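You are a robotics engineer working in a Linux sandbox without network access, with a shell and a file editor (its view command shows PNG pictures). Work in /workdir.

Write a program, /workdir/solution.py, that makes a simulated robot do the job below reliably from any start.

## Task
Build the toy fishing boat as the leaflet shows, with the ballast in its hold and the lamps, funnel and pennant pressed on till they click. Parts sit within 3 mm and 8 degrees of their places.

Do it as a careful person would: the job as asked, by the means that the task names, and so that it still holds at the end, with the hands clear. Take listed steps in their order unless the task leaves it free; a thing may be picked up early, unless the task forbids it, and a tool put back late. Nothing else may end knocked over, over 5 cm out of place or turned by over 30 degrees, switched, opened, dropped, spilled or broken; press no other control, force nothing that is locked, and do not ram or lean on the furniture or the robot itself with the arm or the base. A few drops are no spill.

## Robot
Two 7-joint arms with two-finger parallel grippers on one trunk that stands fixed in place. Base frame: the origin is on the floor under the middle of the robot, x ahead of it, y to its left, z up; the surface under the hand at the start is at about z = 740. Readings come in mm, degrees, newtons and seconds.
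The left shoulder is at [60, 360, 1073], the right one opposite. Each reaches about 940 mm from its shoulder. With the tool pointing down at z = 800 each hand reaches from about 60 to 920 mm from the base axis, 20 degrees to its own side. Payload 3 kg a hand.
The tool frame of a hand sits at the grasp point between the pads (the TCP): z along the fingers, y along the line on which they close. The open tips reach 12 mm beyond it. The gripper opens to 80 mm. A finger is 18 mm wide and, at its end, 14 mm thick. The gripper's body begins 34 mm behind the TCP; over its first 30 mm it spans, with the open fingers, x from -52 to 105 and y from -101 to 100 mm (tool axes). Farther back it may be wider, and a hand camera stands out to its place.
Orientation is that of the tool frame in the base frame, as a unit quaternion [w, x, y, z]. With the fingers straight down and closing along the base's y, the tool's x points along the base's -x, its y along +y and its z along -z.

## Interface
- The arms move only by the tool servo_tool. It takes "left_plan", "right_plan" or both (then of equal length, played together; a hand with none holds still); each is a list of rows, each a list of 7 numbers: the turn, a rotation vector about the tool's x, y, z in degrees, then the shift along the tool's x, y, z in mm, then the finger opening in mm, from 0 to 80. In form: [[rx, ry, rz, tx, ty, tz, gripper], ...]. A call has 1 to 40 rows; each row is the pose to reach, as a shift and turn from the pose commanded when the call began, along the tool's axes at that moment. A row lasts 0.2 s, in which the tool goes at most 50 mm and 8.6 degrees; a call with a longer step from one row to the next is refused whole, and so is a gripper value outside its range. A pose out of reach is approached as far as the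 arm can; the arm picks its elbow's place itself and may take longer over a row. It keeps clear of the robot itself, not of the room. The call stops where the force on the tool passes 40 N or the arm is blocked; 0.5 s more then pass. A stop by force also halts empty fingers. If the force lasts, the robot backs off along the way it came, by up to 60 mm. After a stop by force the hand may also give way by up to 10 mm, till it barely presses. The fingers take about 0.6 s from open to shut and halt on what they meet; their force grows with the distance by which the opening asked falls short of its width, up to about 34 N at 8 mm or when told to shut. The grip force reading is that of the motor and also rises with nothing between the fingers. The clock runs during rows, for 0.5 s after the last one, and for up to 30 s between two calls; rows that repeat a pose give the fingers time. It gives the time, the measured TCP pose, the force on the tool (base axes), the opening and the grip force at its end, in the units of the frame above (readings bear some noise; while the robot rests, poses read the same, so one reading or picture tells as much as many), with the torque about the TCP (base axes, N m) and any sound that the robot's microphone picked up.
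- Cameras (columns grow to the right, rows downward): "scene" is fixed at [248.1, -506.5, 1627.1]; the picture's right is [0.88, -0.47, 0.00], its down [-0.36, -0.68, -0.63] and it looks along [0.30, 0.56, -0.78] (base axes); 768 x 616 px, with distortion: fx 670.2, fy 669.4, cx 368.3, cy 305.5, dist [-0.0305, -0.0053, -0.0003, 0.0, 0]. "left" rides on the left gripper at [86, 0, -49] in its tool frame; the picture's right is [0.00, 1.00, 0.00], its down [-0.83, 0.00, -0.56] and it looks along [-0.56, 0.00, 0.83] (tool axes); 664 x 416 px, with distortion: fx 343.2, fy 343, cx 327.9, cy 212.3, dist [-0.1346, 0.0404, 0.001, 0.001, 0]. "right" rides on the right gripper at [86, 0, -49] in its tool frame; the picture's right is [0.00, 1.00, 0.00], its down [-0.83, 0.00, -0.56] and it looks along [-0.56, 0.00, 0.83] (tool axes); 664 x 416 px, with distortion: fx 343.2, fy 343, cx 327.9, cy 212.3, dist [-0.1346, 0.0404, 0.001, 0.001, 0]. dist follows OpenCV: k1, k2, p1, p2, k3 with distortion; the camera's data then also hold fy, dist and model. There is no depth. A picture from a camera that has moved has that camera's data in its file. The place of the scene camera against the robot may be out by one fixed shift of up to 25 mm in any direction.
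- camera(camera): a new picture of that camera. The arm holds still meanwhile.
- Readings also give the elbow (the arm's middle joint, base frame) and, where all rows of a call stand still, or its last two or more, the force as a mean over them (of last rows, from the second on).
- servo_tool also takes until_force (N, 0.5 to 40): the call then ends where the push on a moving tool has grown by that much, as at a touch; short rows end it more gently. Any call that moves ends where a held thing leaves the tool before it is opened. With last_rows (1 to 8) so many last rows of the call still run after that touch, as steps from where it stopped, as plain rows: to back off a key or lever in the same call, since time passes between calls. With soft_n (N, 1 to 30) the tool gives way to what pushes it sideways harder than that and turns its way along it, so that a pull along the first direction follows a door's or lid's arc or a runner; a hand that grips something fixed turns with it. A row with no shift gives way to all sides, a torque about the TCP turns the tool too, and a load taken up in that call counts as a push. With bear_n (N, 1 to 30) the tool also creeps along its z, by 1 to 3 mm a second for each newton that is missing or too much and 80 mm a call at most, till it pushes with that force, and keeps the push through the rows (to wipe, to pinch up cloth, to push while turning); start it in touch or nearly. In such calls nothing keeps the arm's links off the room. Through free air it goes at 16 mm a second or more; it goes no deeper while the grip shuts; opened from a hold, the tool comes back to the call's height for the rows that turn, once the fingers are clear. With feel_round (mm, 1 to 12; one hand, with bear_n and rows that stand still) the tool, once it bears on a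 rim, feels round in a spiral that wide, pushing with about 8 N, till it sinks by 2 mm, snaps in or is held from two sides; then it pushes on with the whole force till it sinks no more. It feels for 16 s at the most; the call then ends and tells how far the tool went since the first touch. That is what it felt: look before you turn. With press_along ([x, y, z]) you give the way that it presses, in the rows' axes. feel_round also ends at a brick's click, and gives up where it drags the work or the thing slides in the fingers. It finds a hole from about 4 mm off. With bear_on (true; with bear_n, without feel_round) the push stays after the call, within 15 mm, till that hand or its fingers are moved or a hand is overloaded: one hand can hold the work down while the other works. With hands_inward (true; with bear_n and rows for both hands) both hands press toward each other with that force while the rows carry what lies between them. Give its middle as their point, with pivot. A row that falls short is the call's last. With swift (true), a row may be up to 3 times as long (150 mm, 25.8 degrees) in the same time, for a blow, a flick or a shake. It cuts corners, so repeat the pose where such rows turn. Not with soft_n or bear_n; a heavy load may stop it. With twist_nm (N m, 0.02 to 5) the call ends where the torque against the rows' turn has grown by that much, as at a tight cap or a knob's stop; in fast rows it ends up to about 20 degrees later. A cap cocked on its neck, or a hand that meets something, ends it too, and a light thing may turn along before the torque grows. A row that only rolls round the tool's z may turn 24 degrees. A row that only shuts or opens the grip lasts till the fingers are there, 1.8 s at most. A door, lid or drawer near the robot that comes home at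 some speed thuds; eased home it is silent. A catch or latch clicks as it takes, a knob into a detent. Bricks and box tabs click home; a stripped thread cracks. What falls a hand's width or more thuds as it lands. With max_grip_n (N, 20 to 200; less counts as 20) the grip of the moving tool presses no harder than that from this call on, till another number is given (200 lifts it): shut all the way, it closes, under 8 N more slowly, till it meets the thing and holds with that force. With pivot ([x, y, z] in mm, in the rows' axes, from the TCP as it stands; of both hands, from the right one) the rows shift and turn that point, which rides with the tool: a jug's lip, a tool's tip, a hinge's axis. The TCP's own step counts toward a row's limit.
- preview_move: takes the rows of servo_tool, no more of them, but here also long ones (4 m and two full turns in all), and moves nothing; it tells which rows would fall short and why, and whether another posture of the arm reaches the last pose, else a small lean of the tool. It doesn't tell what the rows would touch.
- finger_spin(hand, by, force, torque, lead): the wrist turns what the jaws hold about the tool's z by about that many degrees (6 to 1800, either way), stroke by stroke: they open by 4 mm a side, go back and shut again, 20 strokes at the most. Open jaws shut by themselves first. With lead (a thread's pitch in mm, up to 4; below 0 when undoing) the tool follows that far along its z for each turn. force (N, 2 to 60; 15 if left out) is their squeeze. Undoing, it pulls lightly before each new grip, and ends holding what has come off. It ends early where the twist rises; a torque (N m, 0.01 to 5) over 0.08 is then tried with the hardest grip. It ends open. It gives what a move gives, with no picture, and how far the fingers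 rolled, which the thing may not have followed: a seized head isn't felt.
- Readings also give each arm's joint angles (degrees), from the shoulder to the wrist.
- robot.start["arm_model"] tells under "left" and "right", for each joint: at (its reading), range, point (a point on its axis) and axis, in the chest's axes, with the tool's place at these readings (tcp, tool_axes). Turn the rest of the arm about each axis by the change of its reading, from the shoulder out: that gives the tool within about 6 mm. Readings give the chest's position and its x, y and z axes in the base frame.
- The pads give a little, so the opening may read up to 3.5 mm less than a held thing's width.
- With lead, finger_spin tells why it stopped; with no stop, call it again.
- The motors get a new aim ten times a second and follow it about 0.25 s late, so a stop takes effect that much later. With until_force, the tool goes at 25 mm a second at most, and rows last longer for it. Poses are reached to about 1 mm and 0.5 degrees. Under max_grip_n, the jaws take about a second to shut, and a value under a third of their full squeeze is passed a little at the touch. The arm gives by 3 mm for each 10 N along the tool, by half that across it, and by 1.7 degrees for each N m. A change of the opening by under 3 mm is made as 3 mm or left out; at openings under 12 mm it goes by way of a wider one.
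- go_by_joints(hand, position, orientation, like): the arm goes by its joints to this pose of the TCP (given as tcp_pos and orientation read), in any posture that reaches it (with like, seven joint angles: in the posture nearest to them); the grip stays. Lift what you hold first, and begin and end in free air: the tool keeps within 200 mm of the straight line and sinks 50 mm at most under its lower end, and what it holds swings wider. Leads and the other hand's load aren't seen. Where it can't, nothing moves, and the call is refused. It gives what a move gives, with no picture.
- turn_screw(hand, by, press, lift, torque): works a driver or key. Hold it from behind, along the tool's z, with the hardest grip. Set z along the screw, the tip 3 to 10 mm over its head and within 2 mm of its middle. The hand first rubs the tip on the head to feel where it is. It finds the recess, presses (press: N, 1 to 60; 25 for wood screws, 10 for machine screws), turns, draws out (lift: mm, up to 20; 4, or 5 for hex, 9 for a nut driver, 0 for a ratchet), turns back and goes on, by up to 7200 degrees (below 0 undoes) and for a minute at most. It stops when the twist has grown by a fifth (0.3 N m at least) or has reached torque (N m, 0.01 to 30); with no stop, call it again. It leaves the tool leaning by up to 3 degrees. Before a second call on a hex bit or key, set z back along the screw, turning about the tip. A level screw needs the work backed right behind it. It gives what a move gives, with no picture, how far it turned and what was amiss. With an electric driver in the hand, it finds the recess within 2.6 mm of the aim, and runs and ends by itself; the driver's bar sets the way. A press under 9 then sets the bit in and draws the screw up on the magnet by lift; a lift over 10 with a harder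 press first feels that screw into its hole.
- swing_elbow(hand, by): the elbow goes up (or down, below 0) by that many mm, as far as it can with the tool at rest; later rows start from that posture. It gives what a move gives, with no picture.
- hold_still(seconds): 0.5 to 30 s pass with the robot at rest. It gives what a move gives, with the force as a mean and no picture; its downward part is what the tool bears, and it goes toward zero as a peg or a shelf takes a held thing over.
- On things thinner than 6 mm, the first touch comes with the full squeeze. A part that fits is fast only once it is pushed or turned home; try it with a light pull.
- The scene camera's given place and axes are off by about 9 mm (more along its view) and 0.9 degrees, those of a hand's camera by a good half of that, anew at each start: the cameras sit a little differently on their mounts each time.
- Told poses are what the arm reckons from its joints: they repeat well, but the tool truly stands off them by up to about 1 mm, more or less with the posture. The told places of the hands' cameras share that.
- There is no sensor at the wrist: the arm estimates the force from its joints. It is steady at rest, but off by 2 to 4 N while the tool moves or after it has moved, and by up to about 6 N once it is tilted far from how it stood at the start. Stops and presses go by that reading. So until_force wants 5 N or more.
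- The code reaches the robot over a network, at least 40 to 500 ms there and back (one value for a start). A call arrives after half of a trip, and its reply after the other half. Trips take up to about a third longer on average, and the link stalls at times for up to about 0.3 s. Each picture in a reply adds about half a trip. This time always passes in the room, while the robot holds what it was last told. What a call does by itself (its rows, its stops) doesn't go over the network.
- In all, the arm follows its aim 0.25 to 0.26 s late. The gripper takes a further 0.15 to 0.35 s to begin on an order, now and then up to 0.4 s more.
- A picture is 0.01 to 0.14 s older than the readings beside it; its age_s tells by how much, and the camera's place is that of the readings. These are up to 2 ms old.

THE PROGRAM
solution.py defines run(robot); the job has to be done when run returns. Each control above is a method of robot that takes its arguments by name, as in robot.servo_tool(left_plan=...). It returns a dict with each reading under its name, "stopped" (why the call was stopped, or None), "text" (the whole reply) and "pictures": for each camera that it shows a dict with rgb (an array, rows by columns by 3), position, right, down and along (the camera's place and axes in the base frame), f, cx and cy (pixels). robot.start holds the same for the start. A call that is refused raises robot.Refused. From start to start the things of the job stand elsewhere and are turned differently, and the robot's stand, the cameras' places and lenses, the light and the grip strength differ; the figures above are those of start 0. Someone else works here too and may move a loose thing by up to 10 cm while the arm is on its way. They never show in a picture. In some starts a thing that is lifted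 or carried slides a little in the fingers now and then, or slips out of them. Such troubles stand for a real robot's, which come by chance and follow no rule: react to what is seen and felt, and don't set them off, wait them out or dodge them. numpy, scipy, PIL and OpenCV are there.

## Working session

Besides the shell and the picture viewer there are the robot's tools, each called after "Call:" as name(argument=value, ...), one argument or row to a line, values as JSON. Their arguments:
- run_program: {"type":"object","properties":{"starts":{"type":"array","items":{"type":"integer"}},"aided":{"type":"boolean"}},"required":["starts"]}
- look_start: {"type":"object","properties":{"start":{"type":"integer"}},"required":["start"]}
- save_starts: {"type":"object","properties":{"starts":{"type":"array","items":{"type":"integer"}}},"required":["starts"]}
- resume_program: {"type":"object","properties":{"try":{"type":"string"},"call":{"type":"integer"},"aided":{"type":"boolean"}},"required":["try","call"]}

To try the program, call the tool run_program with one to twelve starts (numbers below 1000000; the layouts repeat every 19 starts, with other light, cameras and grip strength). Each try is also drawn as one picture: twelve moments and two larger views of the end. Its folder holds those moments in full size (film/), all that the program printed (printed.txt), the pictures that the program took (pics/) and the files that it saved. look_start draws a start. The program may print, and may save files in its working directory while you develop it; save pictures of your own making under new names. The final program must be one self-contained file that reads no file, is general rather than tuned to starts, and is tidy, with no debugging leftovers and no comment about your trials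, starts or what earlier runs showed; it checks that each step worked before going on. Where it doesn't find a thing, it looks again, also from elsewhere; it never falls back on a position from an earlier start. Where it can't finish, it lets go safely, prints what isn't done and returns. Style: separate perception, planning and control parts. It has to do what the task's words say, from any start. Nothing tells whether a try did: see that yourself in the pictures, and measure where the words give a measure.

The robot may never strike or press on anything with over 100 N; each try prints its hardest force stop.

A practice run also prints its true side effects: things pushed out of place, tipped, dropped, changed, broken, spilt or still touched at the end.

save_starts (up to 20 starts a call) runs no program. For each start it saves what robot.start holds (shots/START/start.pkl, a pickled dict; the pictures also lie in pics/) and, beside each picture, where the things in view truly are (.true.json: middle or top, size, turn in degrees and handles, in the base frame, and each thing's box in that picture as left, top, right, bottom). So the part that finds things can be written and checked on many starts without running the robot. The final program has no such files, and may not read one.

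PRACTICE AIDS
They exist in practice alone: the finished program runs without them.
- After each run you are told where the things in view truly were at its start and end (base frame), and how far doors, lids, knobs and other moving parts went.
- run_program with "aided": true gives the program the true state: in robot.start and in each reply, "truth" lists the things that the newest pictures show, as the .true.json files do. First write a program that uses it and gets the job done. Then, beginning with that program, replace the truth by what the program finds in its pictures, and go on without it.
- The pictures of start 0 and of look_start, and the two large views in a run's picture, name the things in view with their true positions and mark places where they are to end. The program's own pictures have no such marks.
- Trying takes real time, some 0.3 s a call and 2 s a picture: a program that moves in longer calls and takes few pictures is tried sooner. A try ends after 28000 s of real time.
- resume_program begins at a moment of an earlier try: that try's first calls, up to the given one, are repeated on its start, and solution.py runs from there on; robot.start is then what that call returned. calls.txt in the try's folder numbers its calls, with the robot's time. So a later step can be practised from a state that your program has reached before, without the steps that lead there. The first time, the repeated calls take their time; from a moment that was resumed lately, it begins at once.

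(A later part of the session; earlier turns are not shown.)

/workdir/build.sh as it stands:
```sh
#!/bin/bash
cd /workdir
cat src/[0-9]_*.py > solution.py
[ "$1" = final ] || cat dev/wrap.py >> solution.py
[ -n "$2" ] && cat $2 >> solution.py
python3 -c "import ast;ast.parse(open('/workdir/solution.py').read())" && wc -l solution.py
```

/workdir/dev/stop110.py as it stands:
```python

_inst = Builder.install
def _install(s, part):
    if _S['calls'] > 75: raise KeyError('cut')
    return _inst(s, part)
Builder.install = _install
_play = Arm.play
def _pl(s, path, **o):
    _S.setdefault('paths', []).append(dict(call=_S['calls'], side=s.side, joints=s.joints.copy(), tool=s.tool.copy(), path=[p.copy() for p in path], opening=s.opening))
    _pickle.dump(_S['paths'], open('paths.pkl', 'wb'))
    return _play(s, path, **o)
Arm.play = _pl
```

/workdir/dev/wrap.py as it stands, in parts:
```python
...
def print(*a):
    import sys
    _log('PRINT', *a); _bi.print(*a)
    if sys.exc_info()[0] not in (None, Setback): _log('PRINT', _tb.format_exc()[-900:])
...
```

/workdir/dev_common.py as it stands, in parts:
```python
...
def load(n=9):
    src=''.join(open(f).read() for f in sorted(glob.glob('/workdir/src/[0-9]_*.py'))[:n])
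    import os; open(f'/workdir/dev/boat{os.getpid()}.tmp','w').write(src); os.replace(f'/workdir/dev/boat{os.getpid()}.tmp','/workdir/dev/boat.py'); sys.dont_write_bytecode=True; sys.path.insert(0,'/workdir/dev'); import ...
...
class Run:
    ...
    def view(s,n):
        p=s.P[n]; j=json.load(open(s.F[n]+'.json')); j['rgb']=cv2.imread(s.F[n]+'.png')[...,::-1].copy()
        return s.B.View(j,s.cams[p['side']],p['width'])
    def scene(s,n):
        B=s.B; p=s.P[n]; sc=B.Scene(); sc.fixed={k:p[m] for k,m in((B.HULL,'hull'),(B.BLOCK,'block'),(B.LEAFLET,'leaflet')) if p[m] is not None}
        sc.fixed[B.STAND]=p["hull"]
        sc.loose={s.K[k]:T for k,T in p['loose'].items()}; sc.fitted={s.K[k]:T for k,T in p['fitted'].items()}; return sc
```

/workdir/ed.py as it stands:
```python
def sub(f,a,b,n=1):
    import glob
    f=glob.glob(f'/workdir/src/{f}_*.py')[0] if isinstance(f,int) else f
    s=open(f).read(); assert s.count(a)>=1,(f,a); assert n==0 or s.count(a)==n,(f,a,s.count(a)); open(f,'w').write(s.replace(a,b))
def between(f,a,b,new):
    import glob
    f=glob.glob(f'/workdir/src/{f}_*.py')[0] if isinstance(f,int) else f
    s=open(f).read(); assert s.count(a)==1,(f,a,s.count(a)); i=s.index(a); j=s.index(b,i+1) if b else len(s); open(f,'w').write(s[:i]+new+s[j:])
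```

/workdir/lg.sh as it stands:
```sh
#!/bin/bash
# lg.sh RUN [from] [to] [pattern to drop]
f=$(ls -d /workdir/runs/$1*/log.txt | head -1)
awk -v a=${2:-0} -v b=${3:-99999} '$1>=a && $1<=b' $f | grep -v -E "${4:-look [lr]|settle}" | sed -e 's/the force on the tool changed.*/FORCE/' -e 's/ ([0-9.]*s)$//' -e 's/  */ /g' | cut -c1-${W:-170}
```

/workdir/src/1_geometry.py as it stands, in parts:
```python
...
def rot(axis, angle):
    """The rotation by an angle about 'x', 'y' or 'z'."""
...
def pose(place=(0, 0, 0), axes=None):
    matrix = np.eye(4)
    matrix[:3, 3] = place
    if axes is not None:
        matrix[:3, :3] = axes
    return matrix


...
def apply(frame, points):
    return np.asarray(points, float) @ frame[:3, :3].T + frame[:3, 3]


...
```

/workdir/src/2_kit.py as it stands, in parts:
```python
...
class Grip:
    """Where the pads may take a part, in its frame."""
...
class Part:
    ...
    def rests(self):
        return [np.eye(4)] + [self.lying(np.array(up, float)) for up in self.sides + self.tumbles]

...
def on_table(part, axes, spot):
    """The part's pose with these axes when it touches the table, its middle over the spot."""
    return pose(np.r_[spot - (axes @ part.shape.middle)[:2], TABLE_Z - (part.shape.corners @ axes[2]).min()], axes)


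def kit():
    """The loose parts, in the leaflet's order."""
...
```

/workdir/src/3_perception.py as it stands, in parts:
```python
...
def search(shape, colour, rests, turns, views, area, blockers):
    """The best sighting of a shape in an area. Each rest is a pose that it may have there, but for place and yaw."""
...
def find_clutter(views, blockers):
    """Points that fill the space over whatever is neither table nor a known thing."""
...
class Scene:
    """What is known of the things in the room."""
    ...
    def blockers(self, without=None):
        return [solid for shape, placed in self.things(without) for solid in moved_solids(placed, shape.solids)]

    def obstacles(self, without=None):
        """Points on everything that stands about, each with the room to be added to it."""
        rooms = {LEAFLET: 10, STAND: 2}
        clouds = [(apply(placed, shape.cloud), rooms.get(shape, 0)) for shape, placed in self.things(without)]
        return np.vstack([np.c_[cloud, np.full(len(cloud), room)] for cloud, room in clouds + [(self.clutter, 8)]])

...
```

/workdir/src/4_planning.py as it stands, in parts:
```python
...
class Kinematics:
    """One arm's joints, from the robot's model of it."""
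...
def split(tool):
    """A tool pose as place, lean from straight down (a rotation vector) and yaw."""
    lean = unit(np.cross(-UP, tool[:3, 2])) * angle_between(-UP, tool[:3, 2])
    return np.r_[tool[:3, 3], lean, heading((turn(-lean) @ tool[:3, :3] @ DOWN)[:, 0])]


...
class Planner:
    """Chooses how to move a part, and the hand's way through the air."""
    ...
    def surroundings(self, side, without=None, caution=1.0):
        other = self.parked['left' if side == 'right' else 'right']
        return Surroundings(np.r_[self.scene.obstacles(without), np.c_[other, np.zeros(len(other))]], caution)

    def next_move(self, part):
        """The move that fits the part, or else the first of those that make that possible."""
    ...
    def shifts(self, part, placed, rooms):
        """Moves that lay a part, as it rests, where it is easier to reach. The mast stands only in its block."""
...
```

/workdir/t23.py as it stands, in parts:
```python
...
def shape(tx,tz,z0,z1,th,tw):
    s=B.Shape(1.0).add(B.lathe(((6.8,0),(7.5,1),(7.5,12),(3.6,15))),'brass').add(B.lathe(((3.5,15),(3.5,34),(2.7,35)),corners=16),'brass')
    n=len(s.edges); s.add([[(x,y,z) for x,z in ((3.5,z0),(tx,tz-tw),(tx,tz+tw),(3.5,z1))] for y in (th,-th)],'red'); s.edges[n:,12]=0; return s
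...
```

View /workdir/v/f2011.png

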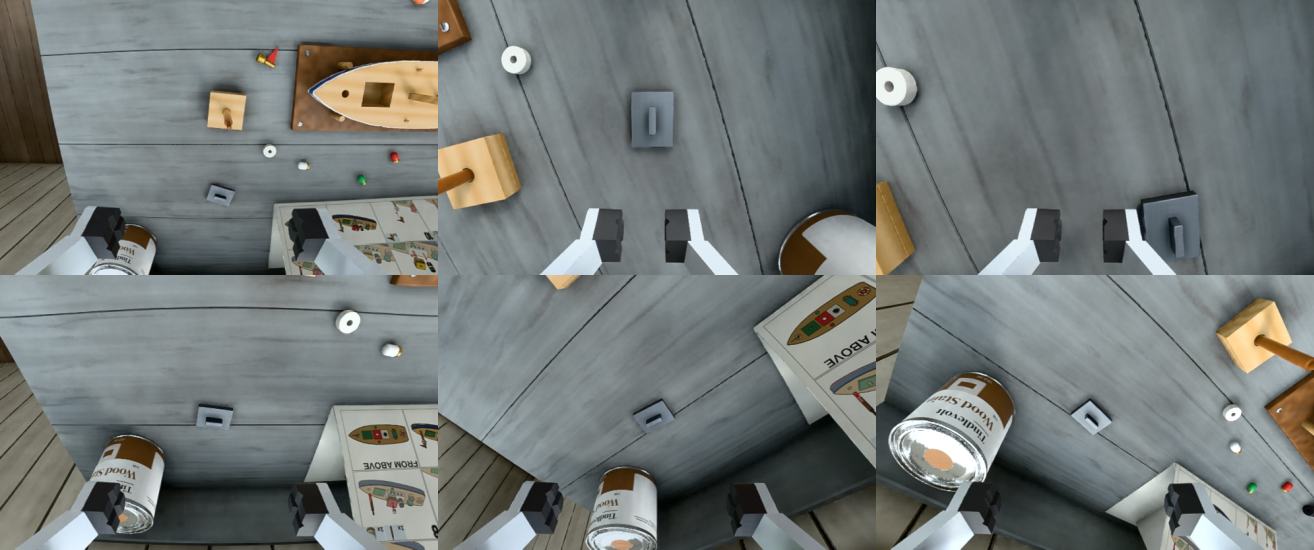

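```bash
cd /workdir; sed -n '/^def ballast_shape/,/^def lamp_shape/p;/^def hatch_shape/,/^def lifebuoy_shape/p;/^def house_shape/,/^def funnel_shape/p;/^def slab_shape/,/^def mast_shape/p' src/2_kit.py | head -70
cat > t60.py <<'E'
# how far each part can be taken, straight ahead of the right shoulder, by heading
from dev_common import *
B=load(); s0=pickle.load(open('shots/16/start.pkl','rb')); chest=B.pose(s0['chest position'],np.array(s0['chest axes']).T)
sc=B.Scene(); H=B.pose((610,100,797),B.rot('z',-90)); sc.fixed={B.HULL:H,B.STAND:H}
pl=B.Planner({s:B.Kinematics(s0['arm_model'][s],chest) for s in B.SIDES},sc); K=B.kit()
mast=[p for p in K if p.name=='mast'][0]; sc.fitted[mast]=B.pose(mast.seat)
rooms={s:pl.surroundings(s,None,0.3) for s in B.SIDES}
for p in K:
    if p.name in('port lamp','roof lamp','mast') or (sys.argv[1:] and p.name not in sys.argv[1:]): continue
    rest=p.rests[1] if p.sides else p.rests[0]; out=[]
    for yaw in (0,45,90,135):
        lo,hi=840,1040
        while hi-lo>13:
            x=(lo+hi)/2; T=B.on_table(p,B.rot('z',yaw)@rest[:3,:3],np.array([x,-340.]))
            if next(pl.shifts(p,T,rooms),None): lo=x
            else: hi=x
        out.append(int(lo))
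    print(p.name,out,flush=True)
E
(python3 t60.py ballast 'hatch cover' 'net drum' lifebuoy 'deck house' & python3 t60.py 'starboard lamp' funnel wheelhouse roof 'lookout tub' pennant; wait)
```

```text
def ballast_shape(colour='steel'):
    return Shape(rounding=1.2).add(box(50, 38, 0, 7.8), colour).add(box(24, 5.8, 7.8, 20), colour)


def hatch_shape():
def hatch_shape():
    hatch = Shape(rounding=0.5).add(box(50, 38, 0, 7), 'green').add(box(58, 48, 7, 11), 'green')
    hatch = Shape(rounding=0.5).add(box(50, 38, 0, 7), 'green').add(box(58, 48, 7, 11), 'green')
    return hatch.add(lathe(((6, 11), (6, 22), (5, 23))), 'wood')
    return hatch.add(lathe(((6, 11), (6, 22), (5, 23))), 'wood')




def lamp_shape(colour):
def lamp_shape(colour):
    profile = ((6.3, 0), (7, 1), (7, 3.7), (7, 15.2), (5.5, 18.3), (2.7, 19.8))
    return Shape(1.0).add(lathe(profile), ('brass',) * 2 + (colour,) * 3).hole(circle(3, 0), -UP)


def lifebuoy_shape():
def house_shape():
    house = Shape(rounding=1.3).add(box(90, 52, 0, 24), 'white')
    for z, normal in ((24, UP), (0, -UP)):
        house.hole(rectangle(11.3, 11.3, z, (23, 0)), normal).hole(circle(3.75, z, (-25, 0)), normal)
    for x, side in product((-28.5, -9.5, 9.5, 28.5), (-1, 1)):
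        wall = pose((x, 26 * side, 13.5), rot('x', -90 * side))
        house.hole(apply(wall, circle(5, 0)), wall[:3, 2])
    return house


def slab_shape(side, height, colour):
def slab_shape(side, height, colour):
    slab = Shape(rounding=1.4).add(box(side, side, 0, height), colour)
    slab = Shape(rounding=1.4).add(box(side, side, 0, height), colour)
    return slab.hole(rectangle(11.4, 11.4, height)).hole(rectangle(11.4, 11.4, 0), -UP)
    return slab.hole(rectangle(11.4, 11.4, height)).hole(rectangle(11.4, 11.4, 0), -UP)




def wheelhouse_shape():
def wheelhouse_shape():
    wheelhouse = slab_shape(42, 26, 'yellow')
    wheelhouse = slab_shape(42, 26, 'yellow')
    for yaw, along in product(range(0, 360, 90), (-12.5, 0, 12.5)):
    for yaw, along in product(range(0, 360, 90), (-12.5, 0, 12.5)):
        wall = pose(axes=rot('z', yaw)) @ pose((21, along, 17.2), rot('y', 90))
        wall = pose(axes=rot('z', yaw)) @ pose((21, along, 17.2), rot('y', 90))
        wheelhouse.hole(apply(wall, rectangle(9.5, 9.5, 0)), wall[:3, 2])
        wheelhouse.hole(apply(wall, rectangle(9.5, 9.5, 0)), wall[:3, 2])
    return wheelhouse
    return wheelhouse




def funnel_shape():
def funnel_shape():
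    profile = ((12, 0), (12, 20.3), (12, 28.4), (12, 37), (11, 38))
    return Shape(1.5, 0.8).add(lathe(profile), ('black', 'white', 'black', 'black')).hole(circle(3.5, 0), -UP)


def mast_shape():
ballast [952, 940, 877, 940]
starboard lamp [952, 940, 940, 940]
hatch cover [952, 952, 952, 952]
funnel [952, 952, 952, 940]
wheelhouse [952, 940, 952, 940]
roof [940, 927, 940, 927]
net drum [952, 952, 952, 952]
lifebuoy [940, 940, 940, 940]
lookout tub [952, 952, 952, 952]
pennant [940, 965, 952, 927]
deck house [977, 965, 877, 965]
```

```bash
cd /workdir; python3 - <<'E'
from ed import sub
sub(2,'''Grip((0, 0, 4), 38, y), Grip((0, 0, 4), 50, x)),
             tumbles=((0, -12.2, -16.1),), topple=66),''','''Grip((0, 0, 4), 38, y), Grip((0, 0, 4), 50, x),
              Grip((0, 0, 15), 24, x, floor=8.5)), tumbles=((0, -12.2, -16.1),), topple=66),''')
E
python3 t60.py ballast; ./build.sh
cat > t61.py <<'E'
# parts displaced by up to 10 cm at the moment of their first pick: is there a move?
from dev_common import *
import re
from scipy.spatial import cKDTree
B=load(); rng=np.random.default_rng(int(sys.argv[1]))
for name in sys.argv[2:]:
    R=Run(B,name); st=int(name.split('start')[1])%19; s0=pickle.load(open(f'shots/{st}/start.pkl','rb')); chest=B.pose(s0['chest position'],np.array(s0['chest axes']).T)
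    clutter=B.find_clutter([R.view(c) for c in list(R.P)[:14]],R.scene(list(R.P)[14]).blockers())
    first={}
    for l in open(R.dir+'/log.txt'):
        if 'next_move' in l: first.setdefault(re.search(r'== (.*?) (left|right|NONE)',l).group(1),int(l.split()[0]))
    for pn,call in first.items():
        c=min([k for k in R.P if k>call],default=None); p=R.K[pn]
        if c is None or pn=='mast': continue
        sc=R.scene(c); sc.clutter=clutter
        if p not in sc.loose: continue
        T=sc.loose[p]; mid=B.apply(T,p.shape.middle); tree=cKDTree(sc.obstacles(p.shape)[:,:2])
        pl=B.Planner({s:B.Kinematics(s0['arm_model'][s],chest) for s in B.SIDES},sc)
        for k in range(2 if mid[0]>740 else 0):
            for _ in range(200):
                a=rng.uniform(0,2*np.pi); d=rng.uniform(50,100)*np.array([np.cos(a),np.sin(a),0]); N=B.pose(mid+d,B.rot('z',rng.uniform(-20,20)))@B.pose(-mid)@T
                gap=tree.query(B.apply(N,p.shape.cloud)[:,:2])[0].min()
                if gap>15: break
            else: continue
            sc.loose[p]=N; t=time.time(); m=pl.next_move(p)
            print(name,pn,'|',(mid+d)[:2].round(),'gap',round(gap),'|',m and round(m.cost),f'{time.time()-t:.0f}s',flush=True)
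E
(echo 035_start37; head -18 dev/names.txt) > dev/n19.txt
(python3 t61.py 1 $(sed -n '1~2p' dev/n19.txt) > dev/disp1.txt 2>&1 &) ; (python3 t61.py 2 $(sed -n '2~2p' dev/n19.txt) > dev/disp2.txt 2>&1 &)
```

```text
ballast [952, 940, 940, 940]
2180 solution.py
```

Call:
run_program(
  starts=[2011],
  aided=true,
)

```text
start 2011: the program ran to its end; ended at 1169 s after 468 calls; force stops 0; side effects: none; picture: runs/048_start2011/film.png
truly, at the start (base frame, mm): ballast weight middle [875.0, -270.0, 750.0], turned 71.0 degrees; hatch cover middle [465.0, -95.0, 751.0], turned -46.0 degrees; deck house middle [683.0, 387.0, 752.0], turned 105.0 degrees; wheelhouse middle [593.0, 360.0, 753.0], turned -157.0 degrees; wheelhouse roof middle [770.0, 331.0, 744.0], turned -114.0 degrees; net drum middle [783.0, 436.0, 755.0], turned 173.0 degrees; toy lifebuoy middle [492.0, 67.0, 745.0], turned -44.0 degrees; mast middle [697.0, -261.0, 809.0], turned -96.0 degrees; lookout tub middle [775.0, -178.0, 747.0], turned 24.0 degrees; roof lamp middle [808.0, -107.0, 747.0], turned -96.0 degrees; port lamp middle [790.0, 87.0, 747.0], turned -151.0 degrees; starboard lamp middle [841.0, 25.0, 747.0], turned -143.0 degrees; ship funnel middle [787.0, 228.0, 752.0], turned 110.0 degrees; pennant middle [603.0, -188.0, 745.0], turned 154.0 degrees; mast block middle [697.0, -261.0, 754.0], turned -96.0 degrees; toy hull middle [660.0, 50.0, 809.0], turned -90.0 degrees
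truly, at the end (base frame, mm): hatch cover middle [660.0, -18.0, 802.0], turned 90.0 degrees; deck house middle [660.0, 67.0, 809.0], turned -90.0 degrees; wheelhouse middle [660.0, 44.0, 834.0], turned 180.0 degrees; wheelhouse roof middle [660.0, 44.0, 851.0], turned 180.0 degrees; net drum middle [662.0, 149.0, 814.0], turned 90.0 degrees; toy lifebuoy middle [660.0, 199.0, 802.0], turned 94.0 degrees; mast middle [659.0, -75.0, 830.0], turned 178.0 degrees; lookout tub middle [660.0, -75.0, 871.0], turned 24.0 degrees; roof lamp middle [660.0, 44.0, 867.0], turned -76.0 degrees; port lamp middle [702.0, 43.0, 807.0], turned -119.0 degrees; starboard lamp middle [618.0, 44.0, 807.0], turned -107.0 degrees; ship funnel middle [660.0, 92.0, 840.0], turned -102.0 degrees; pennant middle [659.0, -88.0, 898.0], turned -90.0 degrees
The boat is built.
calls 468 pictures 107 clock 1169.2 real 693
```

```bash
cd /workdir; cp dev/final_v2.py solution.py; W=160 ./lg.sh 048 36 80 'look [lr]|settle|route|opening|track|servo [lr] (24|2[0-3]) ' | head -50; wc -l dev/disp?.txt; grep -h -v "| [0-9]" dev/disp?.txt
```

```text
 37 109.2 servo l 14 [422.4, 431.0, 1179.7] F [-0.9, -0.9, -0.4] w 80.0 q [-11 -35 0 136 0 79 -11] el 337
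 39 117.7 servo r 12 [861.1, -308.9, 864.5] F [-0.9, 0.5, -0.8] w 19.5 q [-8 59 13 61 15 54 98] el -386
 40 117.7 recognise ballast True [ 875.1 -269.07 739.9 ] ERR [ 0.1 0.93 -0.1 ] tilt 0/0 yaw 71.0/72
 41 119.4 servo r 4 [870.4, -282.1, 800.0] F [-1.3, -1.1, -0.9] w 19.5 q [-5 70 12 50 14 54 99] el -368
 42 119.4 recognise ballast True [ 874.98 -269.25 739.88] ERR [-0.01 0.75 -0.12] tilt 0/0 yaw 71.0/72
 43 123.0 servo r 14 7.0 [875.1, -269.0, 768.1] F [-2.2, -0.1, 0.0] w 19.5 q [ -3 77 12 42 14 54 100] el -358
 44 124.4 servo r 2 [875.0, -269.0, 768.1] F [-1.8, 0.1, -0.4] w 5.4 q [ -3 77 12 42 14 54 100] el -358
 45 126.0 servo r 5 [875.7, -268.8, 788.1] F [-0.8, 0.2, -3.3] w 5.4 q [ -3 74 12 45 14 54 100] el -360
 46 130.5 servo r 17 [660.2, -15.3, 848.1] F [-0.7, -0.4, -1.4] w 5.4 q [ 7 40 23 102 14 31 101] el -298
 47 130.5 find_in_hand ballast e0.93 GERR [ 0.07 0.82 -0.24] tilt 0/0 yaw 90.0/90 change [-0.16 -0.08 -0.1 ] [ 0.03 -0. -0.05] ERR [-0.01 0.64 -0.22] tilt 0/0 y
 48 131.9 servo r 3 [660.5, -15.2, 830.9] F [-1.4, 1.4, -0.9] w 5.4 q [ 7 42 22 102 14 29 101] el -296
 49 131.9 find_in_hand ballast e0.94 GERR [ 0.35 0.79 -0.52] tilt 0/0 yaw 90.0/90 change [-0.19 -0.04 -0.09] [ 0.02 -0. -0.05] ERR [ 0.31 0.58 -0.52] tilt 0/0 y
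 51 138.8 servo r 3 7.0 [660.8, -15.3, 797.4] F [-2.4, 1.4, 7.8] w 5.4 q [ 8 46 22 100 14 27 100] el -291
 51 138.8 insert ballast True [ 0.57 0.5 -0.11]
 52 140.9 servo r 2 [660.7, -15.5, 797.3] F [-1.5, -0.4, -0.2] w 9.0 q [ 8 46 22 100 14 27 100] el -290
 53 142.9 servo r 7 [660.3, -37.9, 842.8] F [-1.8, 0.1, -0.6] w 9.0 q [ 5 40 22 104 16 31 99] el -305
 54 142.9 confirm ballast True [ 0.34 -0.11 0.13 2.27 0.72 0.14] ERR [-1.01 -0.15 0.09] tilt 0/0 yaw 91.0/90
 54 142.9 next_move == starboard lamp left cost 18.1 w20 [835.9 28.8 755.5] y-37 t-16 > [455. 225.3 755.5] y173 t-16 final False
 56 158.0 servo r 6 [418.4, -429.5, 1181.5] F [-0.1, 0.8, -0.8] w 9.0 q [ -9 -36 -2 136 -1 79 -10] el -344
 58 166.6 servo l 12 [826.0, 39.6, 807.2] F [0.0, -1.7, 0.8] w 40.0 q [ 15 68 12 56 -9 42 -12] el 258
 59 166.6 recognise starboard lamp True [847.96 31.23 747.01] ERR [-1.18 0.6 0.01] tilt 91/90 yaw -143.0/35
 60 168.0 servo l 2 [829.1, 34.3, 789.7] F [-0.8, -0.7, 1.2] w 40.0 q [ 15 72 13 50 -10 43 -16] el 256
 61 168.0 recognise starboard lamp True [847.69 31.32 747. ] ERR [-1.35 0.55 0. ] tilt 91/90 yaw -143.0/35
 62 171.8 servo l 14 7.0 [836.6, 28.8, 756.7] F [0.4, -1.2, 1.4] w 40.0 q [ 18 84 13 33 -9 49 -17] el 242
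 63 173.2 servo l 2 [836.1, 28.8, 756.0] F [-0.5, -0.9, 1.0] w 19.8 q [ 18 84 13 33 -9 48 -17] el 244
 64 174.8 servo l 5 [836.1, 28.5, 775.9] F [-0.7, 0.0, 0.2] w 19.8 q [ 17 78 13 40 -9 47 -16] el 247
 66 184.3 servo l 11 [455.1, 223.5, 776.4] F [-0.7, 0.0, 1.4] w 19.8 q [ -28 29 41 139 -29 39 -149] el 409
 67 187.7 servo l 14 5 [457.1, 225.4, 755.0] F [-0.5, 1.3, 1.6] w 19.8 q [ -26 33 38 138 -32 37 -147] el 410 stopped in row 14 (left hand): FORCE
 68 189.2 servo l 2 [457.1, 225.4, 755.0] F [-0.6, 1.4, 1.5] w 24.0 q [ -26 33 38 138 -32 37 -147] el 410
 69 191.2 servo l 7 [472.3, 223.4, 808.1] F [-0.2, -0.1, 0.2] w 24.0 q [ -31 26 45 137 -24 43 -153] el 407
 69 191.2 next_move == starboard lamp left cost 6.1 w14 [451.1 229.5 756.4] y-97 t-29 > [458.4 225.8 758. ] y0 t49 final False
 70 193.8 swing l 0 [472.3, 223.1, 807.7] F [0.0, 0.1, 0.7] w 24.0 q [ -2 19 19 138 -6 40 -166] el 340 left hand out of reach, approached as far as the arm can:
 73 205.9 go_by l 0 [420.3, 430.0, 1179.9] F [-0.8, 1.0, 0.8] w 24.0 q [ -7 -35 -3 136 -2 79 -9] el 351
 75 213.6 servo l 7 [455.6, 280.2, 848.1] F [0.0, 1.4, 0.5] w 27.8 q [ 32 7 -27 150 56 40 -140] el 334
 76 213.6 recognise starboard lamp True [448.77 216.5 747.01] ERR [-0.59 -0.3 0.01] tilt 90/90 yaw -19.0/159
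 76 213.6 next_move == starboard lamp left cost 6.0 w14 [453.7 229.1 756.4] y-112 t-29 > [458.4 225.8 758. ] y-0 t49 final False
 77 218.0 servo l 6 [472.7, 276.4, 848.2] F [-0.3, 0.7, 0.0] w 27.8 q [ 31 11 -26 143 47 47 -146] el 323
 78 218.0 recognise starboard lamp True [449.3 218.34 747. ] ERR [-0.07 1.55 -0. ] tilt 90/90 yaw -19.0/160
 79 220.1 servo l 4 [460.6, 246.4, 787.9] F [0.6, 1.7, 0.7] w 27.8 q [ 30 20 -20 142 60 42 -154] el 291
 80 220.1 recognise starboard lamp True [449.95 218.64 746.94] ERR [ 0.22 1.98 -0.06] tilt 90/90 yaw -19.0/166
  70 dev/disp1.txt
  74 dev/disp2.txt
 144 total
036_start32 wheelhouse | [960. 299.] gap 29 | None 4s
037_start36 deck house | [841.  89.] gap 18 | None 23s
038_start47 port lamp | [815.  17.] gap 30 | None 3s
038_start47 wheelhouse | [973. 227.] gap 100 | None 3s
038_start47 wheelhouse | [972. 251.] gap 112 | None 3s
036_start31 pennant | [833. -16.] gap 23 | None 8s
036_start33 pennant | [ 809. -106.] gap 17 | None 6s
038_start46 roof | [924. 307.] gap 35 | None 1s
```

```bash
cd /workdir; sed -i 's/_S\[.calls.\] > 75/part.name != "ballast"/' dev/stop110.py; sed -i "s/raise KeyError('cut')/return False/" dev/stop110.py; ./build.sh dev dev/stop110.py
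```

```text
2192 solution.py
```

Call:
resume_program(
  try="047_start2011",
  call=44,
  aided=true,
)

```text
start 2011: the program ran to its end; ended at 333 s after 77 calls; force stops 0; side effects: none; picture: runs/049_start2011/film.png
truly, at the start (base frame, mm): ballast weight middle [875.0, -270.0, 750.0], turned 71.0 degrees; hatch cover middle [465.0, -95.0, 751.0], turned -46.0 degrees; deck house middle [683.0, 387.0, 752.0], turned 105.0 degrees; wheelhouse middle [593.0, 360.0, 753.0], turned -157.0 degrees; wheelhouse roof middle [770.0, 331.0, 744.0], turned -114.0 degrees; net drum middle [783.0, 436.0, 755.0], turned 173.0 degrees; toy lifebuoy middle [492.0, 67.0, 745.0], turned -44.0 degrees; mast middle [697.0, -261.0, 809.0], turned -96.0 degrees; lookout tub middle [775.0, -178.0, 747.0], turned 24.0 degrees; roof lamp middle [808.0, -107.0, 747.0], turned -96.0 degrees; port lamp middle [790.0, 87.0, 747.0], turned -151.0 degrees; starboard lamp middle [841.0, 25.0, 747.0], turned -143.0 degrees; ship funnel middle [787.0, 228.0, 752.0], turned 110.0 degrees; pennant middle [603.0, -188.0, 745.0], turned 154.0 degrees; mast block middle [697.0, -261.0, 754.0], turned -96.0 degrees; toy hull middle [660.0, 50.0, 809.0], turned -90.0 degrees
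truly, at the end (base frame, mm): ballast weight middle [660.0, -17.0, 779.0], turned 89.0 degrees; hatch cover middle [465.0, -95.0, 751.0], turned -46.0 degrees; deck house middle [683.0, 387.0, 752.0], turned 105.0 degrees; wheelhouse middle [593.0, 360.0, 753.0], turned -157.0 degrees; wheelhouse roof middle [770.0, 331.0, 744.0], turned -114.0 degrees; net drum middle [783.0, 436.0, 755.0], turned 173.0 degrees; toy lifebuoy middle [492.0, 67.0, 745.0], turned -44.0 degrees; mast middle [697.0, -261.0, 809.0], turned -96.0 degrees; lookout tub middle [775.0, -178.0, 747.0], turned 24.0 degrees; roof lamp middle [808.0, -107.0, 747.0], turned -96.0 degrees; port lamp middle [790.0, 87.0, 747.0], turned -151.0 degrees; starboard lamp middle [841.0, 25.0, 747.0], turned -143.0 degrees; ship funnel middle [787.0, 228.0, 752.0], turned 110.0 degrees; pennant middle [603.0, -188.0, 745.0], turned 154.0 degrees
ballast: it is not seen on its seat
Not done: starboard lamp, port lamp, hatch cover, net drum, lifebuoy, deck house, funnel, wheelhouse, roof, roof lamp, mast, lookout tub, pennant
calls 77 pictures 24 clock 332.9 real 146
```

```bash
cd /workdir; cp dev/final_v2.py solution.py; W=170 ./lg.sh 049 30 90 'look [lr]|settle|route|opening|track|note_loose|servo [lr] (24|2[0-3]) ' | tail -n +4 | head -44
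```

```text
 34 200.6 next_move == ballast right cost 12.7 w24 [ 918.9 -328. 764.6] y1 t-24 > [ 520. -369.1 764.6] y126 t-24 final False
 36 232.8 servo l 14 [421.9, 429.5, 1181.5] F [0.2, -0.8, 0.8] w 80.0 q [-33 -37 17 135 10 80 -21] el 271
 38 241.4 servo r 11 [895.1, -326.5, 815.5] F [-0.1, -1.2, -0.5] w 41.9 q [ -4 64 9 65 -15 29 9] el -368
 39 241.4 recognise ballast True [ 919.04 -328.93 739.89] ERR [ 0.04 0.08 -0.11] tilt 0/0 yaw 81.0/81
 40 243.0 servo r 2 [905.3, -329.5, 796.2] F [0.5, -0.2, -0.2] w 41.9 q [ -3 69 9 58 -14 30 8] el -367
 41 243.0 recognise ballast True [ 919.07 -328.72 739.8 ] ERR [ 0.08 0.29 -0.2 ] tilt 0/0 yaw 81.0/81
 42 247.1 servo r 14 7.0 [920.2, -329.6, 765.4] F [-0.7, -0.2, -0.4] w 41.9 q [ -2 80 9 42 -13 35 6] el -359
 43 249.0 servo r 2 [919.6, -329.4, 764.4] F [-0.4, -0.3, -0.4] w 23.7 q [ -2 80 9 43 -13 34 6] el -358
 44 250.6 servo r 5 [919.9, -329.4, 784.4] F [0.2, -0.5, -2.4] w 23.7 q [ -2 76 9 47 -13 34 7] el -361
 46 258.4 servo r 8 [519.9, -370.7, 785.1] F [-2.1, 1.3, -0.6] w 23.7 q [ -61 40 50 131 -22 43 -120] el -543
 47 261.4 servo r 14 5 [519.9, -370.7, 764.4] F [-0.6, 1.6, 2.9] w 23.7 q [ -59 43 48 130 -23 41 -120] el -547 stopped in row 12 (right hand): FORCE
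 48 262.8 servo r 2 [519.9, -370.7, 764.4] F [-0.5, 1.6, 2.4] w 38.7 q [ -59 43 48 130 -23 41 -120] el -547
 49 264.8 servo r 7 [533.2, -389.0, 814.4] F [-1.7, 1.0, -0.9] w 38.7 q [ -64 38 53 129 -19 48 -123] el -539
 49 264.8 next_move == ballast right cost 6.3 w5.8 [ 519.9 -370. 767.6] y36 t24 > [659.7 -16.1 796.5] y-90 t24 final True
 50 267.3 swing r 0 [533.6, -388.6, 814.7] F [-0.6, 0.0, -0.1] w 38.7 q [ -37 26 28 129 7 46 -141] el -451 right hand out of reach, approached as far as the arm can: row 
 52 275.8 servo r 12 [420.1, -430.0, 1180.3] F [-0.2, 0.2, -0.4] w 38.7 q [-60 -46 36 134 25 86 -36] el -180
 53 278.0 go_by r 0 [420.1, -429.8, 1180.1] F [-0.8, 0.2, 0.6] w 38.7 q [ -7 -35 -3 136 -2 79 -9] el -350
 55 282.9 recognise ballast True [ 520.61 -370.49 739.97] ERR [ 0.61 0.51 -0.03] tilt 0/0 yaw -153.0/-153
 56 284.6 servo r 4 [533.4, -365.0, 799.7] F [-0.5, 1.6, 2.3] w 19.8 q [ 0 26 2 125 -14 52 -14] el -357
 57 284.6 recognise ballast True [ 520.6 -370.49 739.88] ERR [ 0.61 0.52 -0.12] tilt 0/0 yaw -153.0/-154
 58 288.0 servo r 13 7.0 [520.6, -370.4, 768.1] F [1.0, 0.4, 2.1] w 19.8 q [ 0 29 2 127 -14 47 -13] el -359
 59 289.4 servo r 2 [520.6, -370.5, 768.1] F [0.7, 0.2, 2.1] w 5.4 q [ 0 29 2 127 -14 47 -13] el -359
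 60 291.0 servo r 5 [520.3, -370.9, 788.1] F [-0.4, 0.7, -1.6] w 5.4 q [ 0 26 2 128 -14 49 -13] el -359
 62 299.6 servo r 9 [658.9, -17.2, 847.5] F [-0.1, 0.3, -0.4] w 5.4 q [ 21 38 7 102 32 33 90] el -258
 63 299.6 find_in_hand ballast e0.91 GERR [-0.12 0.11 -0.81] tilt 0/0 yaw 90.0/90 change [0.17 0.02 0.05] [-0.1 -0. 0.22] ERR [-0.09 0.29 -0.78] tilt 0/0 yaw 90.0/90
 64 301.1 servo r 3 [659.9, -17.6, 830.1] F [-0.7, 1.4, -0.9] w 5.4 q [ 21 40 8 101 32 32 89] el -256
 65 301.1 find_in_hand ballast e0.91 GERR [-0.33 1.09 -0.1 ] tilt 1/0 yaw 90.0/90 change [0.03 0.07 0.02] [-0.06 0.01 0.13] ERR [-0.26 1.13 -0.1 ] tilt 1/0 yaw 90.0/90
 67 308.1 servo r 3 7.0 [659.7, -17.8, 796.9] F [-1.8, 1.7, 1.5] w 5.4 q [ 20 44 8 100 33 30 88] el -252 stopped in row 3 (right hand): FORCE
 67 308.1 insert ballast True [-0.76 -0.05 -0.22]
 68 309.3 servo r 2 [659.7, -17.8, 796.9] F [-1.3, 1.7, 0.7] w 9.0 q [ 21 44 8 100 33 30 88] el -252
 69 311.5 servo r 8 [659.8, -40.9, 847.1] F [-1.1, 1.6, -1.3] w 9.0 q [ 19 37 7 104 33 34 89] el -267
 70 311.5 confirm ballast False e0.92 off [-0. 0. -0.03 -0. 0. -0. ] ERR [-0.01 0.9 -0.08] tilt 0/0 yaw 89.0/90
 70 311.5 PRINT ballast: it is not seen on its seat
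 73 321.6 servo r 16 [624.7, 76.3, 964.2] F [-0.6, 0.3, 0.9] w 80.0 q [ 38 35 0 83 0 62 107] el -207
 76 327.1 confirm ballast True [ 0.71 -1.11 -0.23 -2.13 0.37 -0.23] ERR [-0.09 0.97 -0.03] tilt 0/0 yaw 89.0/-90
 77 332.9 PRINT Not done: starboard lamp, port lamp, hatch cover, net drum, lifebuoy, deck house, funnel, wheelhouse, roof, roof lamp, mast, lookout tub, pennant
 77 332.9 PRINT calls 77 pictures 24 clock 332.9 real 146
```

```bash
cd /workdir; ./build.sh final; cp solution.py dev/final_v3.py; diff dev/final_v2.py solution.py; md5sum solution.py; awk 'length>120' solution.py | wc -l; grep -n -E "pickle|open\(|truth|_log" solution.py | head
```

```text
2106 solution.py
468,469c468,469
<              (Grip((0, 0, 17), 5.8, y, floor=8.5), Grip((0, 0, 4), 38, y), Grip((0, 0, 4), 50, x)),
<              tumbles=((0, -12.2, -16.1),), topple=66),
---
>              (Grip((0, 0, 17), 5.8, y, floor=8.5), Grip((0, 0, 4), 38, y), Grip((0, 0, 4), 50, x),
>               Grip((0, 0, 15), 24, x, floor=8.5)), tumbles=((0, -12.2, -16.1),), topple=66),
daefcf70ea3cb0527a9aebeb29d3d96c  solution.py
0
```

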